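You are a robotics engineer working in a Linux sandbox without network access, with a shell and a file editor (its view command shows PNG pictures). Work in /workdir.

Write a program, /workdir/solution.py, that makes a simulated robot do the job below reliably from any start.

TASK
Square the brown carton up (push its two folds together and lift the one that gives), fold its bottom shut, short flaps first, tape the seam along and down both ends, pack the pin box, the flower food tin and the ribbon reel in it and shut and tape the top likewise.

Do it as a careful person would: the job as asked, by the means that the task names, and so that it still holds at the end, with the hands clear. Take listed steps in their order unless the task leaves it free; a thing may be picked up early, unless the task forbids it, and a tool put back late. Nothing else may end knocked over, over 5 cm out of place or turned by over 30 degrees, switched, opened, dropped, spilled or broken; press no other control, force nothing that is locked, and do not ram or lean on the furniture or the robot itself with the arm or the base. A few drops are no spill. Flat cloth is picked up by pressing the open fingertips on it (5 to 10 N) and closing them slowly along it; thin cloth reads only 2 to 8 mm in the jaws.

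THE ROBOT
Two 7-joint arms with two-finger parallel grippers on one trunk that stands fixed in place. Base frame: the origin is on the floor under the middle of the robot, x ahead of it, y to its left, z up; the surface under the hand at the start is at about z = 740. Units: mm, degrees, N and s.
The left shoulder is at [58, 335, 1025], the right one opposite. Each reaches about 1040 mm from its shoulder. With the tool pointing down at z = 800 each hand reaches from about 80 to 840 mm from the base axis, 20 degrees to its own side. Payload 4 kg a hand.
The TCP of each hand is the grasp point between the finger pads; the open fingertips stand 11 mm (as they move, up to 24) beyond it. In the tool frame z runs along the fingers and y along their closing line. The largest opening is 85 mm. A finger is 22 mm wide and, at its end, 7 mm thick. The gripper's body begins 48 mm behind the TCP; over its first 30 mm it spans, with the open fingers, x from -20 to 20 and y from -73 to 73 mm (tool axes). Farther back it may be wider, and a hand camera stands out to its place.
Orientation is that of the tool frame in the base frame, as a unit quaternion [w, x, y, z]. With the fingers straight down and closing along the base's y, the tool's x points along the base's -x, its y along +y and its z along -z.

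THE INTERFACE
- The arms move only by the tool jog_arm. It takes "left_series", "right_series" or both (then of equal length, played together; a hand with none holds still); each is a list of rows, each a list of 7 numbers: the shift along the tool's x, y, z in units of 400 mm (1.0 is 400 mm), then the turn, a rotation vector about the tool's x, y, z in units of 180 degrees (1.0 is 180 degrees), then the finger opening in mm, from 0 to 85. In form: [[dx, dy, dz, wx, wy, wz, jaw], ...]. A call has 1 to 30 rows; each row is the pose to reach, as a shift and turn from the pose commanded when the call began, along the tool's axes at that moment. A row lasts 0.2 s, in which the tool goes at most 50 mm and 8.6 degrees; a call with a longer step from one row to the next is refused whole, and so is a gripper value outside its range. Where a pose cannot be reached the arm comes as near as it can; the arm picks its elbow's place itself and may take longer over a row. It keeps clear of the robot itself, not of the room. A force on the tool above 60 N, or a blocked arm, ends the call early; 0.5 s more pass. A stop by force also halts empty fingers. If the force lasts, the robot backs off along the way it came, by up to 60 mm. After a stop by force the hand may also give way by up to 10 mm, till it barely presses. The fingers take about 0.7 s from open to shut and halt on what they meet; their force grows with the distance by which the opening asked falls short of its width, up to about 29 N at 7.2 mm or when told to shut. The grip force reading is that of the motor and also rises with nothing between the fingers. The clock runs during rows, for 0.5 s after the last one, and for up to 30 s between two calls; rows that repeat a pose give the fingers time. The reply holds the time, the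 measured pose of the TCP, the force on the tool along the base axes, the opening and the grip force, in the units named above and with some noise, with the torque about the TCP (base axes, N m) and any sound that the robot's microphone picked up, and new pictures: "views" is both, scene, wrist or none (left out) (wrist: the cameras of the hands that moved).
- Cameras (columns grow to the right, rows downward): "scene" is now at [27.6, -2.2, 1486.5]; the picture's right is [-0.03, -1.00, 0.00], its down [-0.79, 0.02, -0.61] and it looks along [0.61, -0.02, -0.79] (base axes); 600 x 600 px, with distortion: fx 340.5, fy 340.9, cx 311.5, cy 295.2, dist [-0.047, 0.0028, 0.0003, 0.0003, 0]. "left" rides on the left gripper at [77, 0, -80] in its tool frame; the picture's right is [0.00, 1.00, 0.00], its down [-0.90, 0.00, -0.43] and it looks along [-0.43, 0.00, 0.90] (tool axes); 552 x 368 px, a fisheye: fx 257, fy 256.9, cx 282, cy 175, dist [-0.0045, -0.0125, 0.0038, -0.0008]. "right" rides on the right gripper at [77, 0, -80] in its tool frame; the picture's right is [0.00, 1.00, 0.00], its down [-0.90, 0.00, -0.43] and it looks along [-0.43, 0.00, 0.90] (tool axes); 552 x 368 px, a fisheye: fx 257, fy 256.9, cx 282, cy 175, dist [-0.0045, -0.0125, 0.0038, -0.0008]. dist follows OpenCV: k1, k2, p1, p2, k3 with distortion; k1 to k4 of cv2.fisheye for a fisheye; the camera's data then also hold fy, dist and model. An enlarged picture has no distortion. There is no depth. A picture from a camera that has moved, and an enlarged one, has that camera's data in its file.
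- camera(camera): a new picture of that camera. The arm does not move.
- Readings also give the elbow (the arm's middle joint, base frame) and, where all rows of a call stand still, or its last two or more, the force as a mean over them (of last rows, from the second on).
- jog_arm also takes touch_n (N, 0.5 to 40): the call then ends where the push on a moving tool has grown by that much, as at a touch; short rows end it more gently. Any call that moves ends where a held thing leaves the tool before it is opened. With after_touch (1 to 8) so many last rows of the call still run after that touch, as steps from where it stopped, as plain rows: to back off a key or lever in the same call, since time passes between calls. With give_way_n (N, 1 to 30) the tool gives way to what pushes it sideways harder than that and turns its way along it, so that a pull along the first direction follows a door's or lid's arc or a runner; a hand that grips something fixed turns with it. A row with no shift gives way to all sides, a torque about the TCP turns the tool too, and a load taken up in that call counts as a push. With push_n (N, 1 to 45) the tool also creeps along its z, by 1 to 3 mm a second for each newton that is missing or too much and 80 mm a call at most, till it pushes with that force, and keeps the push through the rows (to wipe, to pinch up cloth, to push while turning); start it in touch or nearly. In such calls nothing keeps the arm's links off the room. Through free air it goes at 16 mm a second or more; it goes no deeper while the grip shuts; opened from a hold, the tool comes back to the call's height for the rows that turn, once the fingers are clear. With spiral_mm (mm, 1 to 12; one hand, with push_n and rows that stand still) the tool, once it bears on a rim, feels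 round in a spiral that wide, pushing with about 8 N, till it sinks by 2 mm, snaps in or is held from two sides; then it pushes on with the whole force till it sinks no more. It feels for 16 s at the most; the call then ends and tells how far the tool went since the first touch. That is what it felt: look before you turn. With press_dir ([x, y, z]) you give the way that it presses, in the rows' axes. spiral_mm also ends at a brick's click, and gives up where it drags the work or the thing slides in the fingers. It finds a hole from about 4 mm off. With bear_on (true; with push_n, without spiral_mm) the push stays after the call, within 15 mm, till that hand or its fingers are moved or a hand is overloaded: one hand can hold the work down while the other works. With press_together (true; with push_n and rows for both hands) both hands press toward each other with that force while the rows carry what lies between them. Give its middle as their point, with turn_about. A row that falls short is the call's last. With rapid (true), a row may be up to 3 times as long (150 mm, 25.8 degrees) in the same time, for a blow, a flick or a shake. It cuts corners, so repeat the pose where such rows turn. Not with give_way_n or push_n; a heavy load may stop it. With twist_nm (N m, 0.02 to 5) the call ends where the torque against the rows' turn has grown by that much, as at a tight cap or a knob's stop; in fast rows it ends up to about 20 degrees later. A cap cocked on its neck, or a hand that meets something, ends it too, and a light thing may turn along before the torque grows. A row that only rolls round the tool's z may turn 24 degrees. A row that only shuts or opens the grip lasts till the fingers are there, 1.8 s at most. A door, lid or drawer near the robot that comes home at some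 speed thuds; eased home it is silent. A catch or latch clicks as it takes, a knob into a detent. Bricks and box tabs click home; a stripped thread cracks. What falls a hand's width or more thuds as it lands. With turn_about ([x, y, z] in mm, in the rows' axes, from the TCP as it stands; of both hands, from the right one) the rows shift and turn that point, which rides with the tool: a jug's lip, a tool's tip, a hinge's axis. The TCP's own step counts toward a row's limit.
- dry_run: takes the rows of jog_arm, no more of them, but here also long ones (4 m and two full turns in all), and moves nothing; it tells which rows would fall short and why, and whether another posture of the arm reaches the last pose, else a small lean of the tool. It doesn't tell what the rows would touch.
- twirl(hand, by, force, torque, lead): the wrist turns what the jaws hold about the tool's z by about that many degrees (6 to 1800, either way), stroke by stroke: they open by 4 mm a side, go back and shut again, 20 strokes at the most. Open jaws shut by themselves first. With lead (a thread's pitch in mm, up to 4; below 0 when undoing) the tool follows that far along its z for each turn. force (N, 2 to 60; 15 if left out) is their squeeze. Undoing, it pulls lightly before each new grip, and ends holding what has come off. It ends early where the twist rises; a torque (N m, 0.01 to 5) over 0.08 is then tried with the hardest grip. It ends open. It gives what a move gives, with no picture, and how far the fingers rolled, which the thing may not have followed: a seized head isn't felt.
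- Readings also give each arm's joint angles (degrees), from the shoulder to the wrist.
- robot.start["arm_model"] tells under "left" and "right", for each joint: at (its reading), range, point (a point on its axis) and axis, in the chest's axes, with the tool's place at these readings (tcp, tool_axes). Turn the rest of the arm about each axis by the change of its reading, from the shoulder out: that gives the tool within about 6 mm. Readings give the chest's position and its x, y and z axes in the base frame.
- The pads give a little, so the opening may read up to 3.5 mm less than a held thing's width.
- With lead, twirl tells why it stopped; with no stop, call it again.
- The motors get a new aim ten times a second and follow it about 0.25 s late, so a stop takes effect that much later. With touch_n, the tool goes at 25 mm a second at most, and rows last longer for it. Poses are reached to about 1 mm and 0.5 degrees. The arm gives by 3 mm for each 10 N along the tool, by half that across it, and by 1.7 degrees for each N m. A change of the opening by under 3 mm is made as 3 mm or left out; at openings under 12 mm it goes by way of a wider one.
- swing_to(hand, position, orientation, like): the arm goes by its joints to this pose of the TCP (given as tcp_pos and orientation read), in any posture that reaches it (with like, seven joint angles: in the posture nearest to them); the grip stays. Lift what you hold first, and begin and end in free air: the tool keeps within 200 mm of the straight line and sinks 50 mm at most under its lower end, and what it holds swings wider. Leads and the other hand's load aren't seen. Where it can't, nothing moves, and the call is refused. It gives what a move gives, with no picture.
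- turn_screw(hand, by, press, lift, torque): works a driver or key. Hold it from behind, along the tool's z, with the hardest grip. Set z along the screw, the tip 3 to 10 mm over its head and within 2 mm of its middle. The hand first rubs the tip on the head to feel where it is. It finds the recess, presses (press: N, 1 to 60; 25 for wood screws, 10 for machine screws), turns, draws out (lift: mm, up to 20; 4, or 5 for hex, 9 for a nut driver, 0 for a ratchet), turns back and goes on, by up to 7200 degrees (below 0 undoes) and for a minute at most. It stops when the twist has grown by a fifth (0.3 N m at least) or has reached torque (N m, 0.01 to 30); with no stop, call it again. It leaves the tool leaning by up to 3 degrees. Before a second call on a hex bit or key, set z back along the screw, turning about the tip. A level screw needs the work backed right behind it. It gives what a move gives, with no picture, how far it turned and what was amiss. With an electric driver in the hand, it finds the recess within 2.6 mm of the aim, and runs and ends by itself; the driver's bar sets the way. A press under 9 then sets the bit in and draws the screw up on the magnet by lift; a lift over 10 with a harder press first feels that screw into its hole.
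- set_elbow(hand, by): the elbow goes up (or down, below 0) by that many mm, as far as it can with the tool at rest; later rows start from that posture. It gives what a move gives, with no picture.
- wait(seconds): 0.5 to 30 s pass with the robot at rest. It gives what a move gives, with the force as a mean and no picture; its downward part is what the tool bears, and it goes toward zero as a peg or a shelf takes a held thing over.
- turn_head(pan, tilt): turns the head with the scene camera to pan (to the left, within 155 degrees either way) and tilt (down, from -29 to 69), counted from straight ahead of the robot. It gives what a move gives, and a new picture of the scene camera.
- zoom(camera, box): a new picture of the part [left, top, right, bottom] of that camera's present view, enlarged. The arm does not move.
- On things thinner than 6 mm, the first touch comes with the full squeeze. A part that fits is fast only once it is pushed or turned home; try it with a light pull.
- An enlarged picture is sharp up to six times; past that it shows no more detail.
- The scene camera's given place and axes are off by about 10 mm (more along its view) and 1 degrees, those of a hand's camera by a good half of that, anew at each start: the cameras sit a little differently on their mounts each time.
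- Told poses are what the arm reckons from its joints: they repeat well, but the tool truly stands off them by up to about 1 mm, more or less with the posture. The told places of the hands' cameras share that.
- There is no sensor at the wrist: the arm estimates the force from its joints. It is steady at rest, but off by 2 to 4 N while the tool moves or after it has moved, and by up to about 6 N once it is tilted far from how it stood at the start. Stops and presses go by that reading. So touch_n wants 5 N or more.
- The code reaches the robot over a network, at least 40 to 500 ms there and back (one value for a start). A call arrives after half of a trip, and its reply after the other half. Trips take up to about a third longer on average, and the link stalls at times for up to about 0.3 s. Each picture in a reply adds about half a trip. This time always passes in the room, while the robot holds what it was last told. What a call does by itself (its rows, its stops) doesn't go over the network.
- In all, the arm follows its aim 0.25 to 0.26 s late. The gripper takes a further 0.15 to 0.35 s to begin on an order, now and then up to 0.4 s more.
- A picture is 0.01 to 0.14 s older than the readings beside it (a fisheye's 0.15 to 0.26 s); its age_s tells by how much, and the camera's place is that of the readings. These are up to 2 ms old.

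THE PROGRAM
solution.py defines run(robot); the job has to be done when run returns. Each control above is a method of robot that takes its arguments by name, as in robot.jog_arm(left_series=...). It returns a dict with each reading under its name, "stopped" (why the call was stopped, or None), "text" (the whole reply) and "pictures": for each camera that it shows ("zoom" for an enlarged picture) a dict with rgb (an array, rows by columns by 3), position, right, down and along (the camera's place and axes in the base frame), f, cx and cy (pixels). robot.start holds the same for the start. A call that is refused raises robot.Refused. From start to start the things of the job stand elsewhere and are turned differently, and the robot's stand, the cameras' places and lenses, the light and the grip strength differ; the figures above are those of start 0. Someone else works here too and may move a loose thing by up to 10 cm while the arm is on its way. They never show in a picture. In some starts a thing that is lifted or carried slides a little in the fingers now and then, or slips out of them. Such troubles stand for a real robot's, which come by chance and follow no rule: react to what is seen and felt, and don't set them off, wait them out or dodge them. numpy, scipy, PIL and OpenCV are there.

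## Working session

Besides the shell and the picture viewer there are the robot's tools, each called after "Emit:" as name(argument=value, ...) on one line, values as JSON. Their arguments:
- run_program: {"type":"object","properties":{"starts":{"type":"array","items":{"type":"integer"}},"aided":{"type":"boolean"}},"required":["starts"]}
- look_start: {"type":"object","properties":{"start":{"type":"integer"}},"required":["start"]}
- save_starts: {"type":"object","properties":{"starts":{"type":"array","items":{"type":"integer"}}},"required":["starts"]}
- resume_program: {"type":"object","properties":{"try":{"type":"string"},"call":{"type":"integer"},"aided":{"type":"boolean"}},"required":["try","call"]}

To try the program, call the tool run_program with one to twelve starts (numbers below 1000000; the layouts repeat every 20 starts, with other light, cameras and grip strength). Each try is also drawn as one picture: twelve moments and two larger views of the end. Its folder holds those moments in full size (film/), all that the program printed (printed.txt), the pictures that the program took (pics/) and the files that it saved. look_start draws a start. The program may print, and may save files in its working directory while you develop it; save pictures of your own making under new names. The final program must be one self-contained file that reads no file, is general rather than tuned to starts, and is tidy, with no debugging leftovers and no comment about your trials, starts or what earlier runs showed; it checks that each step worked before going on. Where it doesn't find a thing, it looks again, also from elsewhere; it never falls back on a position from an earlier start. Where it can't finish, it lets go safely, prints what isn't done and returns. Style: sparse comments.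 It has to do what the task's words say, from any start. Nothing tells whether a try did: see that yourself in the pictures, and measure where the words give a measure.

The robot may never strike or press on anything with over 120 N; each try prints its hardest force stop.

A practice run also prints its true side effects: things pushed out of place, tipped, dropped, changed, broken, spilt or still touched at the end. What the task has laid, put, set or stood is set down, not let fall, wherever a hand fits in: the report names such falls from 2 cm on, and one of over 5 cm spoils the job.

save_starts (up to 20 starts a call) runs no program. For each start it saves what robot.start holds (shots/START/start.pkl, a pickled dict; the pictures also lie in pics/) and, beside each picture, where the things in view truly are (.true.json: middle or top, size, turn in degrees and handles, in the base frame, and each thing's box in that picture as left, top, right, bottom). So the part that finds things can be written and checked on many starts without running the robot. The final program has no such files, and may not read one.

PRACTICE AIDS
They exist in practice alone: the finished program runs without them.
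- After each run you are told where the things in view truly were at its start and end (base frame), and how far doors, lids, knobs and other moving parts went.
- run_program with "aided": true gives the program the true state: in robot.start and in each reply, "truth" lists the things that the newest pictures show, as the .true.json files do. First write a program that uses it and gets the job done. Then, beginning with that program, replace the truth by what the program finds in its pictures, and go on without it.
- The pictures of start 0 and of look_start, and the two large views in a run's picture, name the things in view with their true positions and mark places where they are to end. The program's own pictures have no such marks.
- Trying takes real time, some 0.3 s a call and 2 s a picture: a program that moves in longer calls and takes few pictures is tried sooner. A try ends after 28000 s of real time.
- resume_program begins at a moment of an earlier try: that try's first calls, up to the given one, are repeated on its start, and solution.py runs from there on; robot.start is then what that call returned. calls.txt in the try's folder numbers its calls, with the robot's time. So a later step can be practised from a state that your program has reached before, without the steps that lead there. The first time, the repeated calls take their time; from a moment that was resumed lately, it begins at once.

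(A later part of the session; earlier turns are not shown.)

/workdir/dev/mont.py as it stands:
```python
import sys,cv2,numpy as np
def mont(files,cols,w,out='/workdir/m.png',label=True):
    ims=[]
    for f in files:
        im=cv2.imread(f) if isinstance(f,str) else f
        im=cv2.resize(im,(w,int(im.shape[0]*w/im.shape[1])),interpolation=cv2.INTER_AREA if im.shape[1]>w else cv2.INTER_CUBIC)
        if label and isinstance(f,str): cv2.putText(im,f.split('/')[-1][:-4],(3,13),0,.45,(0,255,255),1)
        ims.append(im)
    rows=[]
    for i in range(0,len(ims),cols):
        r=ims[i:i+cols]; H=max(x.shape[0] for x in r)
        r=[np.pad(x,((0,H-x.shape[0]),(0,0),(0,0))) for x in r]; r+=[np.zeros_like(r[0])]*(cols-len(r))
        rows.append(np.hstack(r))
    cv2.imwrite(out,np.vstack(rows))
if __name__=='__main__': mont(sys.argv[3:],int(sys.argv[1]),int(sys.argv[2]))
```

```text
truly, at the end (base frame, mm): brown carton middle [523.0, -205.0, 861.0], turned 10.0 degrees; pin box middle [662.0, 96.0, 754.0], turned 66.0 degrees; brown carton inside top [510.0, -134.0, 906.0], turned 10.0 degrees; flower food tin middle [534.0, 107.0, 760.0], turned -9.0 degrees; ribbon reel middle [679.0, -22.0, 755.0], turned -111.0 degrees; brown carton front bottom flap middle [516.0, -170.0, 912.0], turned to 90.3 degrees (shut 90.0, open 0.0); brown carton left bottom flap middle [448.0, -147.0, 908.0], turned to 90.6 degrees (shut 90.0, open 0.0); red tape gun middle [551.0, -617.0, 767.0], turned 22.0 degrees; brown carton left wall middle [413.0, -152.0, 861.0], turned to 87.2 degrees (shut 90.0, open 0.0); taped posy middle [569.0, 576.0, 795.0], turned 90.0 degrees; brown carton front top flap middle [523.0, -205.0, 775.0], turned to 0.3 degrees (shut 90.0, open 0.0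); brown carton back bottom flap middle [509.0, -98.0, 912.0], turned to 90.4 degrees (shut 90.0, open 0.0); brown carton right bottom flap middle [578.0, -120.0, 908.0], turned to 90.7 degrees (shut 90.0, open 0.0); short dinner candle middle [637.0, 575.0, 810.0], turned 90.0 degrees; brown carton left top flap middle [413.0, -152.0, 779.0], turned to -0.0 degrees (shut 90.0, open 0.0); orange napkin middle [474.0, -764.0, 760.0], its own corners [[501.0, -789.0, 745.0], [548.0, -830.0, 752.0], [410.0, -788.0, 753.0], [406.0, -696.0, 745.0]], 16% lying open
truly, parts that move: brown carton back top flap turns from 90 (shut) to 0 (open) degrees: 0 at the start, -0.7 to 0.5 on the way, 0.5 at the end; brown carton back wall turns from 90 (shut) to 0 (open) degrees: 178 at the start, 45 to 178 on the way, 92.8 at the end; brown carton back bottom flap turns from 90 (shut) to 0 (open) degrees: 0 at the start, 0 to 90.4 on the way, 90.4 at the end; brown carton front top flap turns from 90 (shut) to 0 (open) degrees: 0 at the start, 0 to 1.5 on the way, 0.3 at the end; brown carton left top flap turns from 90 (shut) to 0 (open) degrees: 0 at the start, 0 to 0 on the way, -0 at the end; brown carton left wall turns from 90 (shut) to 0 (open) degrees: 2 at the start, 2 to 135 on the way, 87.2 at the end; brown carton front bottom flap turns from 90 (shut) to 0 (open) degrees: 0 at the start, -0.2 to 90.4 on the way, 90.3 at the end; brown carton left bottom flap turns from 90 (shut) to 0 (open) degrees: 0 at the start, 0 to 150.5 on the way, 90.6 at the end
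Trying DROP z22 (-1, 'there') ['ready_gun', 'right_gun'] row 15/18 [ 537. -339. 1055.] -> ([463.0, -397.0, 767.0], 127.0, 176) carton (array([ 509., -134.,  861.]), 10)
Trying to tape the bottom: dropped
Trying DROP z33 (-1, 'home') ['set_down', 'fly'] row 14/15 [ 522. -530. 1014.] -> ([551.0, -617.0, 767.0], 22.0, 176) carton (array([ 510., -134.,  861.]), 10)
Trying to tape the bottom: dropped
Trying to tape the bottom: the fingers met the tape gun
Trying to tape the bottom: the fingers met the tape gun
Trying to tape the bottom: the fingers met the tape gun
Not done: step 6 tape the bottom

start 130: the program ran to its end; ended at 1245 s after 490 calls; force stops 0; side effects: none; picture: runs/082_start130/film.png
truly, at the start (base frame, mm): brown carton middle [533.0, 16.0, 742.0], turned -118.0 degrees; pin box middle [689.0, 220.0, 754.0], turned -55.0 degrees; brown carton inside top [494.0, 37.0, 813.0], turned -118.0 degrees; flower food tin middle [578.0, 237.0, 760.0], turned -160.0 degrees; ribbon reel middle [433.0, 223.0, 755.0], turned 64.0 degrees; brown carton back wall middle [468.0, -108.0, 751.0], turned to 178.0 degrees (shut 90.0, open 0.0); brown carton back bottom flap middle [392.0, -68.0, 751.0], turned to 0.0 degrees (shut 90.0, open 0.0); brown carton back top flap middle [545.0, -148.0, 751.0], turned to 0.0 degrees (shut 90.0, open 0.0); brown carton front bottom flap middle [457.0, 56.0, 742.0], turned to 0.0 degrees (shut 90.0, open 0.0); brown carton left wall middle [547.0, 43.0, 748.0], turned to 2.0 degrees (shut 90.0, open 0.0); brown carton left bottom flap middle [474.0, 81.0, 748.0], turned to 0.0 degrees (shut 90.0, open 0.0); brown carton front top flap middle [610.0, -24.0, 742.0], turned to 0.0 degrees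 (shut 90.0, open 0.0); brown carton left top flap middle [620.0, 5.0, 748.0], turned to 0.0 degrees (shut 90.0, open 0.0); taped posy middle [519.0, 675.0, 795.0], turned 90.0 degrees; short dinner candle middle [587.0, 675.0, 810.0], turned 90.0 degrees; short dinner candle middle [655.0, 675.0, 810.0], turned 90.0 degrees
truly, at the end (base frame, mm): brown carton middle [519.0, -188.0, 792.0], turned -174.0 degrees; pin box middle [451.0, -135.0, 761.0], turned 9.0 degrees; brown carton inside top [511.0, -117.0, 748.0], turned -174.0 degrees; flower food tin middle [519.0, -124.0, 765.0], turned -150.0 degrees; ribbon reel middle [581.0, -112.0, 762.0], turned 56.0 degrees; red tape gun middle [513.0, -447.0, 769.0], turned -11.0 degrees; orange napkin middle [423.0, -664.0, 760.0], its own corners [[449.0, -690.0, 745.0], [497.0, -730.0, 752.0], [359.0, -687.0, 753.0], [356.0, -595.0, 744.0]], 16% lying open; square dish middle [432.0, -660.0, 755.0], turned -90.0 degrees; brown carton front top flap middle [515.0, -153.0, 843.0], turned to 90.2 degrees (shut 90.0, open 0.0); brown carton right top flap middle [442.0, -123.0, 839.0], turned to 90.0 degrees (shut 90.0, open 0.0); red rose middle [624.0, -616.0, 754.0], turned -63.0 degrees; brown carton right wall middle [407.0, -128.0, 792.0], turned to 87.2 degrees (shut 90.0, open 0.0); taped posy middle [519.0, 675.0, 795.0], turned 90.0 degrees; brown carton left top flap middle [574.0, -111.0, 839.0], turned to 90.2 degrees (shut 90.0, open 0.0); brown carton back top flap middle [501.0, -82.0, 843.0], turned to 90.4 degrees (shut 90.0, open 0.0); short dinner candle middle [587.0, 675.0, 810.0], turned 90.0 degrees
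truly, parts that move: brown carton back wall turns from 90 (shut) to 0 (open) degrees: 178 at the start, 45 to 178 on the way, 92.8 at the end; brown carton back bottom flap turns from 90 (shut) to 0 (open) degrees: 0 at the start, 0 to 90.4 on the way, 90 at the end; brown carton back top flap turns from 90 (shut) to 0 (open) degrees: 0 at the start, -1 to 90.4 on the way, 90.4 at the end; brown carton front bottom flap turns from 90 (shut) to 0 (open) degrees: 0 at the start, 0 to 90.4 on the way, 90 at the end; brown carton left wall turns from 90 (shut) to 0 (open) degrees: 2 at the start, 2 to 135 on the way, 87.2 at the end; brown carton left bottom flap turns from 90 (shut) to 0 (open) degrees: 0 at the start, 0 to 154.9 on the way, 89.7 at the end; brown carton front top flap turns from 90 (shut) to 0 (open) degrees: 0 at the start, -0.3 to 90.3 on the way, 90.2 at the end; brown carton left top flap turns from 90 (shut) to 0 (open) degrees: 0 at the start, 0 to 148.8 on the way, 90.2 at the end
Trying DROP z25 (-1, 'there') ['ready_gun', 'right_gun'] row 7/18 [ 500. -341. 1055.] -> ([510.0, -290.0, 769.0], -162.0, 0) carton (array([ 509., -135.,  861.]), 10)
Trying to tape the bottom: dropped
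Trying DROP z61 (1, 'there') ['take_gun', 'move'] row 16/18 [ 500. -342.  940.] -> ([498.0, -356.0, 769.0], -106.0, 0) carton (array([ 510., -116.,  792.]), -174)
Trying to tape the top: dropped
Trying DROP z71 (1, 'home') ['set_down', 'move'] row 1/3 [ 462. -454.  890.] -> ([468.0, -573.0, 795.0], -44.0, 180) carton (array([ 511., -117.,  792.]), -174)
Trying to tape the top: dropped
Trying to tape the top: the tape gun is not where it was
== end t=1245.3 real=2374

start 133: the program ran to its end; ended at 1487 s after 583 calls; force stops 0; side effects: none; picture: runs/082_start133/film.png
truly, at the start (base frame, mm): brown carton middle [467.0, -98.0, 742.0], turned 6.0 degrees; pin box middle [368.0, 156.0, 754.0], turned -93.0 degrees; brown carton inside top [472.0, -142.0, 813.0], turned 6.0 degrees; flower food tin middle [541.0, 117.0, 760.0], turned 106.0 degrees; ribbon reel middle [456.0, 149.0, 755.0], turned -159.0 degrees; brown carton left bottom flap middle [446.0, -183.0, 748.0], turned to 0.0 degrees (shut 90.0, open 0.0); brown carton front bottom flap middle [477.0, -183.0, 742.0], turned to 0.0 degrees (shut 90.0, open 0.0); brown carton back bottom flap middle [616.0, -168.0, 751.0], turned to 0.0 degrees (shut 90.0, open 0.0); brown carton left wall middle [437.0, -101.0, 748.0], turned to 2.0 degrees (shut 90.0, open 0.0); red tape gun middle [536.0, -392.0, 769.0], turned -5.0 degrees; brown carton back wall middle [606.0, -82.0, 751.0], turned to 178.0 degrees (shut 90.0, open 0.0); brown carton left top flap middle [428.0, -19.0, 748.0], turned to 0.0 degrees (shut 90.0, open 0.0); brown carton front top flap middle [458.0, -12.0, 742.0], turned to 0.0 degrees (shut 90.0, open 0.0); brown carton back top flap middle [597.0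, 4.0, 751.0], turned to 0.0 degrees (shut 90.0, open 0.0); carton leaflet middle [811.0, -71.0, 873.0], turned -83.0 degrees
truly, at the end (base frame, mm): brown carton middle [507.0, -198.0, 792.0], turned -166.0 degrees; pin box middle [431.0, -143.0, 761.0], turned -167.0 degrees; brown carton inside top [489.0, -128.0, 748.0], turned -166.0 degrees; flower food tin middle [499.0, -128.0, 765.0], turned 117.0 degrees; ribbon reel middle [558.0, -117.0, 762.0], turned -148.0 degrees; red tape gun middle [520.0, -403.0, 769.0], turned -2.0 degrees; orange napkin middle [424.0, -663.0, 760.0], its own corners [[451.0, -688.0, 745.0], [498.0, -729.0, 751.0], [360.0, -686.0, 753.0], [357.0, -595.0, 744.0]], 16% lying open; square dish middle [432.0, -660.0, 755.0], turned -90.0 degrees; brown carton front top flap middle [498.0, -163.0, 843.0], turned to 90.2 degrees (shut 90.0, open 0.0); brown carton right top flap middle [423.0, -143.0, 839.0], turned to 90.2 degrees (shut 90.0, open 0.0); brown carton right wall middle [389.0, -153.0, 792.0], turned to 88.5 degrees (shut 90.0, open 0.0); red rose middle [624.0, -615.0, 754.0], turned -63.0 degrees; brown carton back top flap middle [477.0, -94.0, 843.0], turned to 90.4 degrees (shut 90.0, open 0.0); brown carton left top flap middle [552.0, -113.0, 839.0], turned to 90.3 degrees (shut 90.0, open 0.0); taped posy middle [519.0, 676.0, 795.0], turned 90.0 degrees; brown carton front bottom flap middle [498.0, -163.0, 742.0], turned to 90.0 degrees (shut 90.0, open 0.0)
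truly, parts that move: brown carton left bottom flap turns from 90 (shut) to 0 (open) degrees: 0 at the start, 0 to 158.6 on the way, 89.7 at the end; brown carton front bottom flap turns from 90 (shut) to 0 (open) degrees: 0 at the start, 0 to 90.3 on the way, 90 at the end; brown carton back bottom flap turns from 90 (shut) to 0 (open) degrees: 0 at the start, 0 to 90.4 on the way, 90 at the end; brown carton left wall turns from 90 (shut) to 0 (open) degrees: 2 at the start, 2 to 135 on the way, 88.5 at the end; brown carton back wall turns from 90 (shut) to 0 (open) degrees: 178 at the start, 45 to 178 on the way, 91.5 at the end; brown carton left top flap turns from 90 (shut) to 0 (open) degrees: 0 at the start, 0 to 149 on the way, 90.3 at the end; brown carton front top flap turns from 90 (shut) to 0 (open) degrees: 0 at the start, -0.2 to 90.3 on the way, 90.2 at the end; brown carton back top flap turns from 90 (shut) to 0 (open) degrees: 0 at the start, -1.2 to 90.4 on the way, 90.4 at the end
Trying DROP z32 (-1, 'there') ['ready_gun', 'right_gun'] row 4/7 [ 501. -341. 1056.] -> ([507.0, -253.0, 789.0], -136.0, 90) carton (array([ 490., -106.,  861.]), 24)
Trying to tape the bottom: dropped
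Trying to tape the bottom: it slipped out of the fingers
Trying DROP z97 (1, 'there') ['ready_gun', 'right_gun'] row 6/7 [ 500. -339. 1055.] -> ([490.0, -256.0, 789.0], -152.0, 90) carton (array([ 488., -127.,  792.]), -166)
Trying to tape the top: dropped
Trying DROP z111 (1, 'home') ['set_down', 'move'] row 0/10 [ 472. -417.  857.] -> ([548.0, -428.0, 769.0], 14.0, 0) carton (array([ 490., -128.,  792.]), -166)
Trying to tape the top: dropped
== end t=1487.1 real=2993

start 135: the program ran to its end; ended at 1181 s after 454 calls; force stops 0; side effects: none; picture: runs/082_start135/film.png
truly, at the start (base frame, mm): brown carton middle [456.0, -83.0, 742.0], turned -81.0 degrees; pin box middle [534.0, 169.0, 754.0], turned -51.0 degrees; brown carton inside top [412.0, -91.0, 813.0], turned -81.0 degrees; flower food tin middle [437.0, 76.0, 760.0], turned 175.0 degrees; ribbon reel middle [377.0, 152.0, 755.0], turned -99.0 degrees; brown carton back top flap middle [564.0, -207.0, 751.0], turned to 0.0 degrees (shut 90.0, open 0.0); brown carton back wall middle [478.0, -221.0, 751.0], turned to 178.0 degrees (shut 90.0, open 0.0); brown carton back bottom flap middle [393.0, -235.0, 751.0], turned to 0.0 degrees (shut 90.0, open 0.0); red tape gun middle [620.0, -481.0, 769.0], turned 2.0 degrees; brown carton front top flap middle [541.0, -69.0, 742.0], turned to 0.0 degrees (shut 90.0, open 0.0); brown carton left top flap middle [532.0, -40.0, 748.0], turned to 0.0 degrees (shut 90.0, open 0.0); brown carton left wall middle [451.0, -54.0, 748.0], turned to 2.0 degrees (shut 90.0, open 0.0); brown carton front bottom flap middle [370.0, -97.0, 742.0], turned to 0.0 degrees (shut 90.0, open 0.0); brown carton left bottom flap middle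 [369.0, -67.0, 748.0], turned to 0.0 degrees (shut 90.0, open 0.0); carton leaflet middle [833.0, -42.0, 873.0], turned -96.0 degrees; red rose middle [624.0, -666.0, 754.0], turned -63.0 degrees
truly, at the end (base frame, mm): brown carton middle [528.0, -207.0, 792.0], turned -170.0 degrees; pin box middle [456.0, -147.0, 761.0], turned 10.0 degrees; brown carton inside top [516.0, -136.0, 748.0], turned -170.0 degrees; flower food tin middle [523.0, -135.0, 765.0], turned -179.0 degrees; ribbon reel middle [582.0, -125.0, 762.0], turned -118.0 degrees; red tape gun middle [602.0, -481.0, 769.0], turned 2.0 degrees; brown carton front top flap middle [522.0, -172.0, 843.0], turned to 90.2 degrees (shut 90.0, open 0.0); brown carton right top flap middle [447.0, -146.0, 839.0], turned to 90.6 degrees (shut 90.0, open 0.0); orange napkin middle [424.0, -713.0, 760.0], its own corners [[450.0, -739.0, 745.0], [498.0, -779.0, 751.0], [360.0, -737.0, 753.0], [356.0, -645.0, 744.0]], 16% lying open; taped posy middle [519.0, 625.0, 795.0], turned 90.0 degrees; square dish middle [432.0, -710.0, 755.0], turned -90.0 degrees; brown carton right wall middle [412.0, -154.0, 792.0], turned to 87.3 degrees (shut 90.0, open 0.0); short dinner candle middle [587.0, 625.0, 810.0], turned 90.0 degrees; brown carton back top flap middle [503.0, -102.0, 843.0], turned to 90.4 degrees (shut 90.0, open 0.0); brown carton left top flap middle [578.0, -127.0, 839.0], turned to 90.2 degrees (shut 90.0, open 0.0); brown carton front bottom flap middle [522.0, -172.0, 742.0], turned to 90.0 degrees (shut 90.0, open 0.0)
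truly, parts that move: brown carton back top flap turns from 90 (shut) to 0 (open) degrees: 0 at the start, -0.9 to 90.4 on the way, 90.4 at the end; brown carton back wall turns from 90 (shut) to 0 (open) degrees: 178 at the start, 45 to 178 on the way, 92.7 at the end; brown carton back bottom flap turns from 90 (shut) to 0 (open) degrees: 0 at the start, 0 to 90.4 on the way, 90 at the end; brown carton front top flap turns from 90 (shut) to 0 (open) degrees: 0 at the start, 0 to 90.3 on the way, 90.2 at the end; brown carton left top flap turns from 90 (shut) to 0 (open) degrees: 0 at the start, 0 to 148.9 on the way, 90.2 at the end; brown carton left wall turns from 90 (shut) to 0 (open) degrees: 2 at the start, 2 to 135 on the way, 87.3 at the end; brown carton front bottom flap turns from 90 (shut) to 0 (open) degrees: 0 at the start, 0 to 90.4 on the way, 90 at the end; brown carton left bottom flap turns from 90 (shut) to 0 (open) degrees: 0 at the start, 0 to 151.7 on the way, 89.7 at the end
Trying DROP z27 (-1, 'there') ['take_gun', 'move'] row 12/18 [ 500. -341.  930.] -> ([439.0, -342.0, 769.0], -52.0, 0) carton (array([ 513., -136.,  861.]), 9)
Trying to tape the bottom: dropped
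Trying DROP z37 (-1, 'home') ['set_down', 'fly'] row 8/14 [ 494. -467. 1044.] -> ([452.0, -301.0, 789.0], -12.0, 90) carton (array([ 514., -135.,  861.]), 10)
Trying to tape the bottom: dropped
Trying to tape the top: it slipped out of the fingers
Trying DROP z78 (1, 'there') ['take_gun', 'shift'] row 3/5 [ 475. -367.  884.] -> ([467.0, -415.0, 769.0], -2.0, 0) carton (array([ 514., -135.,  792.]), -170)
Trying to tape the top: dropped
== end t=1180.5 real=2306
```

```bash
cd /workdir; for s in 123 128; do echo "=== $s"; awk '/== 6/{f=1} f' runs/082_start$s/log.txt | grep -v "pin box\|reel\|tin \|resync" | head -$([ $s = 123 ] && echo 20 || echo 42) | cut -c1-240; done; grep -n "out of reach" runs/082_start123/moves.txt | head -3 | cut -c1-330; echo; grep -n "out of reach" runs/082_start120/moves.txt | head -3 | cut -c1-330
```

```text
=== 123
== 6 tape the bottom  t=254.5 real=503
  [264] z24 1.14 tape gun [ 676.9 -522.8  769. ] yaw -0.9 ERR [ 0.9 -0.8  0. ] 0.1 
   !! [282.3] ('it slipped out of the fingers',) @ attempt:1728 > tape:1582 > ready_gun:1568 > right_gun:1449 > move:628 > play:602
Trying to tape the bottom: it slipped out of the fingers
  [290] z26 1.30 carton [ 512.1 -135.9  861.5] yaw 9.2 skew 88 ERR [-0.4 -0.8  0.5] [ 0. -0. -0.] true skew 87 folds 45/90/45/90 0/?/?/0 
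  [290] z27 0.86 tape gun [ 748.4 -280.2  767. ] yaw -97.2 
   ![320] ['fly:642'] right hand out of reach, approached as far as the arm can: row 11 (row 11: joint 4 at its end (1 is at the shoulder); short by 33.0 mm and 7.0 degrees)
   !! [320.4] ('a pose is out of reach',) @ attempt:1728 > tape:1577 > free_gun:1403 > turn_gun_over:1359 > grip_gun:1340 > approach:920 > fly:642 > move:628 > play:611
Trying to tape the bottom: a pose is out of reach
   ![323] ['let_go:1686'] right hand out of reach, approached as far as the arm can: row 2 (row 2: joint 4 at its end (1 is at the shoulder); short by 20.0 mm and 0.0 degrees)
   !! [323.0] ('a pose is out of reach',) @ attempt:1725 > let_go:1686 > move:628 > play:611
  [329] z32 1.30 carton [ 512.1 -135.9  861.5] yaw 9.2 skew 88 ERR [-0.4 -0.8  0.5] [ 0. -0. -0.] true skew 87 folds 45/90/45/90 0/?/?/0 
  [329] z33 0.86 tape gun [ 748.2 -280.2  767. ] yaw -97.4 
   ![355] ['fly:642'] right hand out of reach, approached as far as the arm can: row 11 (row 11: joint 4 at its end (1 is at the shoulder); short by 34.0 mm and 7.0 degrees)
   !! [354.6] ('a pose is out of reach',) @ attempt:1728 > tape:1577 > free_gun:1403 > turn_gun_over:1359 > grip_gun:1340 > approach:920 > fly:642 > move:628 > play:611
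Trying to tape the bottom: a pose is out of reach
   ![357] ['let_go:1686'] right hand out of reach, approached as far as the arm can: row 2 (row 2: joint 4 at its end (1 is at the shoulder); short by 20.0 mm and 0.0 degrees)
   !! [357.2] ('a pose is out of reach',) @ attempt:1725 > let_go:1686 > move:628 > play:611
  [362] z38 1.30 carton [ 512.1 -135.9  861.5] yaw 9.2 skew 88 ERR [-0.4 -0.8  0.5] [ 0. -0. -0.] true skew 87 folds 45/90/45/90 0/?/?/0 
  [362] z39 0.87 tape gun [ 748.2 -280.2  767. ] yaw -97.4 
=== 128
== 6 tape the bottom  t=261.4 real=518
  [269] z21 1.45 tape gun [ 565.  -490.3  769. ] yaw 24.3 ERR [-1.   0.7  0. ] 0.3 
Trying DROP z22 (-1, 'there') ['ready_gun', 'right_gun'] row 15/18 [ 537. -339. 1055.] -> ([463.0, -397.0, 767.0], 127.0, 176) carton (array([ 509., -134.,  861.]), 10)
   !! [299.2] ('dropped',) @ attempt:1728 > tape:1582 > ready_gun:1568 > right_gun:1452 > move:628
Trying to tape the bottom: dropped
  [314] z24 1.31 carton [ 507.9 -134.7  861.5] yaw 10.1 skew 87 ERR [-0.6 -0.3  0.5] [ 0.  -0.   0.3] true skew 87 folds 46/90/44/90 0/?/?/0 
  [314] z25 0.83 tape gun [ 462.3 -396.8  767. ] yaw 126.4 ERR [-0.7  0.2  0. ] -0.6 tilt 176 
  [348] z29 0.84 tape gun [ 462.3 -396.8  767. ] yaw 126.4 ERR [-0.7  0.2  0. ] -0.6 tilt 176 
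   ![376] ['turn_gun_over:1368'] stopped in row 12 (right hand): the force on the tool changed by as much as was asked; the commanded pose now lies on the row's line, as far along as the tool got
  [384] z30 1.15 tape gun [ 557.9 -399.4  769. ] yaw -14.6 ERR [ 0.9 -0.4  0. ] 0.4 
  [418] z31 1.30 carton [ 507.9 -134.7  861.5] yaw 10.1 skew 87 ERR [-0.6 -0.3  0.5] [ 0.  -0.   0.3] true skew 87 folds 46/90/44/90 0/0/0/? 
  [423] z32 0.88 gun in hand [ 41.4 -17.   -8. ] -9.865651858501842 true [ 42.8 -17.7  -6.9] tau -9.6
Trying DROP z33 (-1, 'home') ['set_down', 'fly'] row 14/15 [ 522. -530. 1014.] -> ([551.0, -617.0, 767.0], 22.0, 176) carton (array([ 510., -134.,  861.]), 10)
   !! [519.6] ('dropped',) @ attempt:1728 > tape:1589 > set_down:1419 > fly:642 > move:628
Trying to tape the bottom: dropped
  [528] z35 0.74 carton [ 509.3 -134.4  861.5] yaw 10.6 skew 87 ERR [-0.5  0.1  0.5] [ 0.  -0.   0.2] true skew 87 folds 90/90/90/90 0/?/?/0 
  [528] z36 0.93 tape gun [ 549.8 -618.5  767. ] yaw 22.5 ERR [-1.2 -1.5  0. ] 0.5 tilt 176 
  [556] z40 0.93 tape gun [ 549.8 -618.5  767. ] yaw 22.5 ERR [-1.2 -1.5  0. ] 0.5 tilt 176 
   ![562] ['grip_gun:1342'] stopped in row 12 (right hand): the force on the tool changed by as much as was asked; the commanded pose now lies on the row's line, as far along as the tool got
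   !! [562.5] ('the fingers met the tape gun',) @ attempt:1728 > tape:1577 > free_gun:1403 > turn_gun_over:1359 > grip_gun:1343
Trying to tape the bottom: the fingers met the tape gun
  [571] z42 0.75 carton [ 508.9 -134.   861.5] yaw 10.6 skew 87 ERR [-0.9  0.4  0.5] [ 0.  -0.   0.2] true skew 87 folds 90/90/90/90 0/?/?/0 
  [571] z43 0.93 tape gun [ 549.8 -618.2  767. ] yaw 22.5 ERR [-1.2 -1.2  0. ] 0.5 tilt 176 
  [597] z47 0.93 tape gun [ 549.8 -618.2  767. ] yaw 22.5 ERR [-1.2 -1.2  0. ] 0.5 tilt 176 
   ![602] ['grip_gun:1342'] stopped in row 13 (right hand): the force on the tool changed by as much as was asked; the commanded pose now lies on the row's line, as far along as the tool got
   !! [602.2] ('the fingers met the tape gun',) @ attempt:1728 > tape:1577 > free_gun:1403 > turn_gun_over:1359 > grip_gun:1343
Trying to tape the bottom: the fingers met the tape gun
  [611] z49 0.75 carton [ 508.9 -134.   861.5] yaw 10.7 skew 87 ERR [-0.9  0.5  0.5] [ 0.  -0.   0.3] true skew 87 folds 90/90/90/90 0/?/?/0 
  [611] z50 0.93 tape gun [ 549.8 -618.2  767. ] yaw 22.5 ERR [-1.2 -1.2  0. ] 0.5 tilt 176 
  [642] z54 0.94 tape gun [ 549.8 -618.2  767. ] yaw 22.5 ERR [-1.2 -1.2  0. ] 0.5 tilt 176 
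   ![646] ['grip_gun:1342'] stopped in row 12 (right hand): the force on the tool changed by as much as was asked; the commanded pose now lies on the row's line, as far along as the tool got
   !! [646.5] ('the fingers met the tape gun',) @ attempt:1728 > tape:1577 > free_gun:1403 > turn_gun_over:1359 > grip_gun:1343
Trying to tape the bottom: the fingers met the tape gun
Not done: step 6 tape the bottom
89:[320.4] approach:920>fly:642 | r11 [756 -188 909] F[1.2 0. 0.3] M[9 20 1] w50.0 q[11 75 -40 1 40 104 63] !! right hand out of reach, approached as far as the arm can: row 11 (row 11: joint 4 at its end (1 is at the shoulder); short by 33.0 mm and 7.0 degrees)
92:[323.0] attempt:1725>let_go:1686 | l8 [514 135 1029] F[-0.5 -0.2 0.1] M[4 -12 5] w0.0 q[-4 34 -50 74 26 83 -44] | r8 [755 -189 921] F[2.9 0.6 -0.1] M[-2 38 0] w50.0 q[11 74 -40 1 40 104 63] !! right hand out of reach, approached as far as the arm can: row 2 (row 2: joint 4 at its end (1 is at the shoulder); short by 20.0 mm a
96:[354.6] approach:920>fly:642 | r11 [756 -188 909] F[2.5 -0.6 2.2] M[8 35 11] w50.0 q[11 75 -37 2 36 104 63] !! right hand out of reach, approached as far as the arm can: row 11 (row 11: joint 4 at its end (1 is at the shoulder); short by 34.0 mm and 7.0 degrees)

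279:[865.8] stand_by:935>fly:642 | l28 [509 135 960] F[-2. 0.6 1.4] M[-20 -54 -7] w0.0 q[-10 43 -63 83 39 77 -55] | r28 [524 -423 928] F[1.3 0.8 0.5] M[-6 14 -12] w50.0 q[27 79 119 94 -76 117 -175] !! right hand out of reach, approached as far as the arm can: row 14 (row 14: joint 6, 7 at its end (1 is at the shoulder); short by
282:[868.7] attempt:1725>let_go:1686 | l7 [509 135 987] F[-2.6 0.8 0.2] M[-41 -58 -13] w0.0 q[-10 42 -64 80 37 81 -53] | r7 [521 -425 950] F[0.1 1. -0.5] M[-15 -6 -12] w50.5 q[27 77 120 92 -74 118 -175] !! right hand out of reach, approached as far as the arm can: row 2 (row 2: joint 6, 7 at its end (1 is at the shoulder); short
284:[870.6] park:798>fly:642 | l15 [504 149 992] F[-1.1 -0.6 1.3] M[-16 -45 -27] w0.0 q[-13 40 -64 82 36 80 -52] | r15 [520 -424 950] F[0.4 0.9 0.5] M[-1 -2 -10] w50.0 q[27 77 120 92 -74 118 -175] !! right hand out of reach, approached as far as the arm can: row 1 (row 1: joint 6, 7 at its end (1 is at the shoulder); short by 9.
```

```bash
cd /workdir; ls runs/082_start{123,125,128,130}/drop_* 2>/dev/null; ls runs/082_start123/v*gun* runs/082_start128/v*gun* | tail -22; awk '/z75/{f=1} f' runs/082_start125/log.txt | grep -v "resync" | head -12 | cut -c1-220;  awk '/z71/{f=1} f' runs/082_start130/log.txt | grep -v "resync" | head -24 | cut -c1-200
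```

```text
runs/082_start125/drop_25.jpg
runs/082_start125/drop_65.jpg
runs/082_start125/drop_75.jpg
runs/082_start128/drop_22.jpg
runs/082_start128/drop_33.jpg
runs/082_start130/drop_25.jpg
runs/082_start130/drop_61.jpg
runs/082_start130/drop_71.jpg
runs/082_start123/v06_tape_gun.jpg
runs/082_start123/v24_tape_gun.jpg
runs/082_start123/v27_tape_gun.jpg
runs/082_start123/v33_tape_gun.jpg
runs/082_start123/v39_tape_gun.jpg
runs/082_start123/v45_tape_gun.jpg
runs/082_start128/v06_tape_gun.jpg
runs/082_start128/v21_tape_gun.jpg
runs/082_start128/v25_tape_gun.jpg
runs/082_start128/v29_tape_gun.jpg
runs/082_start128/v30_tape_gun.jpg
runs/082_start128/v36_tape_gun.jpg
runs/082_start128/v40_tape_gun.jpg
runs/082_start128/v43_tape_gun.jpg
runs/082_start128/v47_tape_gun.jpg
runs/082_start128/v50_tape_gun.jpg
runs/082_start128/v54_tape_gun.jpg
Trying DROP z75 (1, 'home') ['set_down', 'fly'] row 1/14 [ 338. -406. 1064.] -> ([381.0, -399.0, 988.0], 1.0, 82) carton (array([ 516., -134.,  792.]), -170)
   !! [1064.0] ('dropped',) @ attempt:1728 > tape:1589 > set_down:1419 > fly:642 > move:628
Trying to tape the top: dropped
  [1073] z77 0.89 carton [ 515.  -134.4  792.8] yaw -169.9 skew 89 ERR [-0.8 -0.1  0.8] [ 0.  -0.   0.3] folds ?/?/?/? 90/90/90/90 
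   !! [1175.9] ('the tape gun is not to be seen',) @ attempt:1727 > take_stock:1717 > find:842
   !! [1204.5] ('the tape gun is not where it was',) @ attempt:1728 > tape:1587 > take_gun:1410 > grip_gun:1340 > approach:924 > locate_under:909 > locate:860
  [1204] z84 -0.00 tape gun [ 556.4 -393.6  769. ] yaw -31.2 FAILED
   !! [1208.8] ('the tape gun is not where it was',) @ attempt:1728 > tape:1587 > take_gun:1410 > grip_gun:1340 > approach:924 > locate_under:913 > locate:860
  [1209] z88 -0.00 tape gun [ 556.4 -393.6  769. ] yaw -31.2 FAILED
Trying to tape the top: the tape gun is not where it was
  [1218] z90 0.89 carton [ 515.  -134.4  792.8] yaw -169.9 skew 89 ERR [-0.8 -0.1  0.8] [ 0.  -0.   0.3] folds 90/?/?/? 90/90/90/90 
   !! [1314.7] ('the tape gun is not to be seen',) @ attempt:1727 > take_stock:1717 > find:842
Trying DROP z71 (1, 'home') ['set_down', 'move'] row 1/3 [ 462. -454.  890.] -> ([468.0, -573.0, 795.0], -44.0, 180) carton (array([ 511., -117.,  792.]), -174)
   !! [1066.2] ('dropped',) @ attempt:1728 > tape:1589 > set_down:1420 > move:628
Trying to tape the top: dropped
  [1075] z73 0.85 carton [ 511.1 -116.7  792.8] yaw -173.6 skew 87 ERR [ 0.  -0.1  0.8] [ 0.  -0.   0.1] folds ?/?/?/? 90/90/90/90 
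  [1075] z74 0.77 tape gun [ 482.8 -598.3  767. ] yaw -45.0 ERR [ 14.8 -25.3 -28. ] -1.0 tilt 180 
  [1099] z75 0.53 tape gun [ 481.4 -600.   767. ] yaw -46.1 ERR [ 13.4 -27.  -28. ] -2.1 tilt 180 
   !! [1139.6] ('the tape gun is not where it was',) @ attempt:1728 > tape:1587 > take_gun:1410 > grip_gun:1340 > approach:924 > locate_under:909 > locate:860
  [1140] z79 0.09 tape gun [ 555. -400.  769.] yaw -15.0 ERR [160. -44.   2.] -2.0 tilt 176 FAILED
   !! [1144.9] ('the tape gun is not where it was',) @ attempt:1728 > tape:1587 > take_gun:1410 > grip_gun:1340 > approach:924 > locate_under:913 > locate:860
  [1145] z83 0.05 tape gun [ 555. -400.  769.] yaw -15.0 FAILED
Trying to tape the top: the tape gun is not where it was
  [1155] z85 0.85 carton [ 511.1 -116.8  792.8] yaw -173.7 skew 87 ERR [ 0.  -0.1  0.8] [ 0.  -0.  -0.1] folds ?/?/?/? 90/90/90/90 
  [1155] z86 0.98 tape gun [ 394.4 -355.6  767. ] yaw 166.6 ERR [-0.6  0.4  0. ] -0.4 tilt 176 
  [1178] z87 0.97 tape gun [ 394.4 -355.6  767. ] yaw 166.6 ERR [-0.6  0.4  0. ] -0.4 tilt 176 
  [1211] z88 1.33 tape gun [ 567.  -404.4  769. ] yaw -14.6 ERR [ 1.  -0.4  0. ] 0.4 
  [1241] z89 1.15 carton [ 511.1 -116.8  792.8] yaw -173.7 skew 87 ERR [-0.2 -0.2  0.8] [ 0.  -0.  -0.1] true skew 87 folds 90/89/90/? 90/90/90/90 
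   folds [90, 90]
  [1241] z89 1.14 carton [ 511.1 -117.1  792.8] yaw -173.6 skew 87 ERR [-0.2 -0.4  0.8] [ 0. -0.  0.] true skew 87 folds 90/89/90/? 90/90/90/90 
   tape (-95, 0) True [[4, -19, -80], [5, -18, -79]]
   tape (-30, 0) True [[2, -21, -85], [2, -21, -85]]
   tape (35, 0) True [[2, -21, -87], [1, -23, -88]]
   tape (103.5, -30) True [[13, -4, -25], [9, -8, -30]]
== 14 take the hands away  t=1240.9 real=2368
== end t=1245.3 real=2374
```

```bash
cd /workdir; python3 dev/mont.py 2 560 runs/082_start123/v27_tape_gun.jpg runs/082_start128/v36_tape_gun.jpg runs/082_start125/drop_75.jpg runs/082_start130/drop_71.jpg; ls -la m.png dev/m.png 2>/dev/null; sed -n 78,88p runs/082_start123/moves.txt | cut -c1-260; grep -h "slipped out\|left the tool" runs/082_start{123,133,135}/log.txt | grep '!!' | cut -c1-160; grep -h "left the tool" runs/082_start{123,133,135}/moves.txt | grep "right hand" | cut -c1-300
```

```text
-rw-r--r-- 1 agent agent 1476779 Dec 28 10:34 m.png
[270.6] grip_gun:1344>grip:664 | r1 [627 -539 768] F[3.1 -0.4 1.3] M[11 50 2] w21.8 q[-35 61 -33 69 34 60 -2]
[272.3] tape:1581>take_gun:1411 | r5 [628 -539 883] F[2.1 0.6 -2.1] M[-23 48 3] w21.8 q[-35 53 -36 62 30 74 2]
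[276.2] tape:1581>take_gun:1412 | r16 [500 -341 884] F[0.7 0.2 -3.9] M[-13 30 9] w21.8 q[-28 35 -39 100 26 55 -22]
[280.4] tape:1581>take_gun:1413 | r18 [500 -340 941] F[3.1 -1.4 -3.2] M[49 37 3] w21.8 q[-12 25 -15 96 7 60 -110]
[282.3] ready_gun:1568>right_gun:1449 | r7 [532 -340 1042] F[2.5 -1.8 0.9] M[26 32 22] w0.0 q[-43 28 -27 88 -29 72 -76] !! stopped in row 6 (right hand): the held thing left the tool; the commanded pose is now the measured one
[283.1] let_go:1683>grip:664 | l1 [515 134 1012] F[0.9 -0.6 0.2] M[2 -15 -11] w0.0 q[-10 42 -66 76 38 86 27]
[283.9] let_go:1683>grip:664 | r1 [532 -340 1042] F[2.5 -1.7 1. ] M[26 34 25] w0.0 q[-43 28 -27 88 -29 72 -76]
[285.2] attempt:1725>let_go:1686 | l3 [515 134 1060] F[-0.2 -0.7 -0.2] M[6 -28 18] w0.0 q[-9 40 -67 69 36 92 30] | r3 [532 -340 1062] F[2.6 -1.5 1.2] M[15 16 20] w0.0 q[-43 27 -26 85 -29 75 -78]
[286.0] attempt:1725>let_go:1689 | l1 [515 134 1060] F[-0.9 -0.5 -0.4] M[8 -21 7] w0.0 q[-9 40 -67 69 36 92 30] | r1 [532 -380 1062] F[3.3 -1.4 2.1] M[9 49 27] w0.0 q[-45 29 -25 82 -28 79 -75]
[290.3] park:798>fly:642 | l15 [431 340 1060] F[-0.2 0.6 0.3] M[-8 -24 -5] w0.0 q[-45 16 -56 93 13 78 -13] | r15 [430 -460 1060] F[1. 1. 1.7] M[-18 5 -8] w0.0 q[-50 15 -40 90 10 78 9]
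[317.2] stand_by:935>fly:642 | l6 [514 135 1011] F[0.9 -0.9 -0.1] M[19 -3 14] w0.0 q[-4 35 -50 76 26 80 -44] | r6 [514 -405 1011] F[2. -0.7 0.4] M[8 24 6] w0.0 q[-35 27 -39 84 18 75 -6]
   !! [282.3] ('it slipped out of the fingers',) @ attempt:1728 > tape:1582 > ready_gun:1568 > right_gun:1449 > move:628 > play:602
   !! [627.3] ('it slipped out of the fingers',) @ attempt:1728 > tape:1582 > ready_gun:1568 > right_gun:1452 > move:628 > play:602
   !! [946.3] ('it slipped out of the fingers',) @ attempt:1728 > tape:1581 > take_gun:1412 > move:628 > play:602
[144.4] square:1104>bend_over:1092 | r9 [572 -152 857] F[3.3 -0.6 2.3] M[28 40 13] w79.9 q[-15 45 -34 91 -3 42 -11] !! stopped in row 3 (right hand): the held thing left the tool; the commanded pose is now the measured one
[282.3] ready_gun:1568>right_gun:1449 | r7 [532 -340 1042] F[2.5 -1.8 0.9] M[26 32 22] w0.0 q[-43 28 -27 88 -29 72 -76] !! stopped in row 6 (right hand): the held thing left the tool; the commanded pose is now the measured one
[193.6] square:1104>bend_over:1092 | r9 [561 -40 855] F[0.7 1.8 -0.1] M[-1 23 8] w79.1 q[-2 48 -36 86 4 42 -24] !! stopped in row 3 (right hand): the held thing left the tool; the commanded pose is now the measured one
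[517.1] free_gun:1401>drag_gun:1329 | r4 [567 -406 877] F[1.5 1.4 -0.6] M[-39 15 6] w78.8 q[-30 55 -53 72 41 85 -8] !! stopped in row 3 (right hand): the held thing left the tool; the commanded pose is now the measured one
[627.3] ready_gun:1568>right_gun:1452 | r18 [500 -340 1055] F[2.2 1.9 0.8] M[-29 4 52] w0.0 q[-56 51 -25 100 -60 91 -36] !! heard: thud // stopped in row 13 (right hand): the held thing left the tool; the commanded pose is now the measured one
[1224.2] free_gun:1401>drag_gun:1329 | r4 [566 -405 867] F[1.6 0.3 -0.6] M[-32 43 20] w79.1 q[-26 52 -42 74 36 79 7] !! stopped in row 3 (right hand): the held thing left the tool; the commanded pose is now the measured one
[153.5] square:1102>open_up:1052 | r12 [490 -334 866] F[0.3 -1.4 -2. ] M[17 11 -17] w70.3 q[-26 33 -22 102 -4 49 -76] !! stopped in row 8 (right hand): the held thing left the tool; the commanded pose is now the measured one
[194.6] square:1104>bend_over:1092 | r9 [479 -154 854] F[1.1 -0.3 -1.6] M[21 42 6] w80.1 q[-18 39 -38 106 -1 37 -8] !! stopped in row 3 (right hand): the held thing left the tool; the commanded pose is now the measured one
[946.3] tape:1581>take_gun:1412 | r12 [501 -343 883] F[0.8 -0.4 -1.8] M[3 8 -4] w0.0 q[-30 36 -43 100 29 56 -24] !! stopped in row 12 (right hand): the held thing left the tool; the commanded pose is now the measured one
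```

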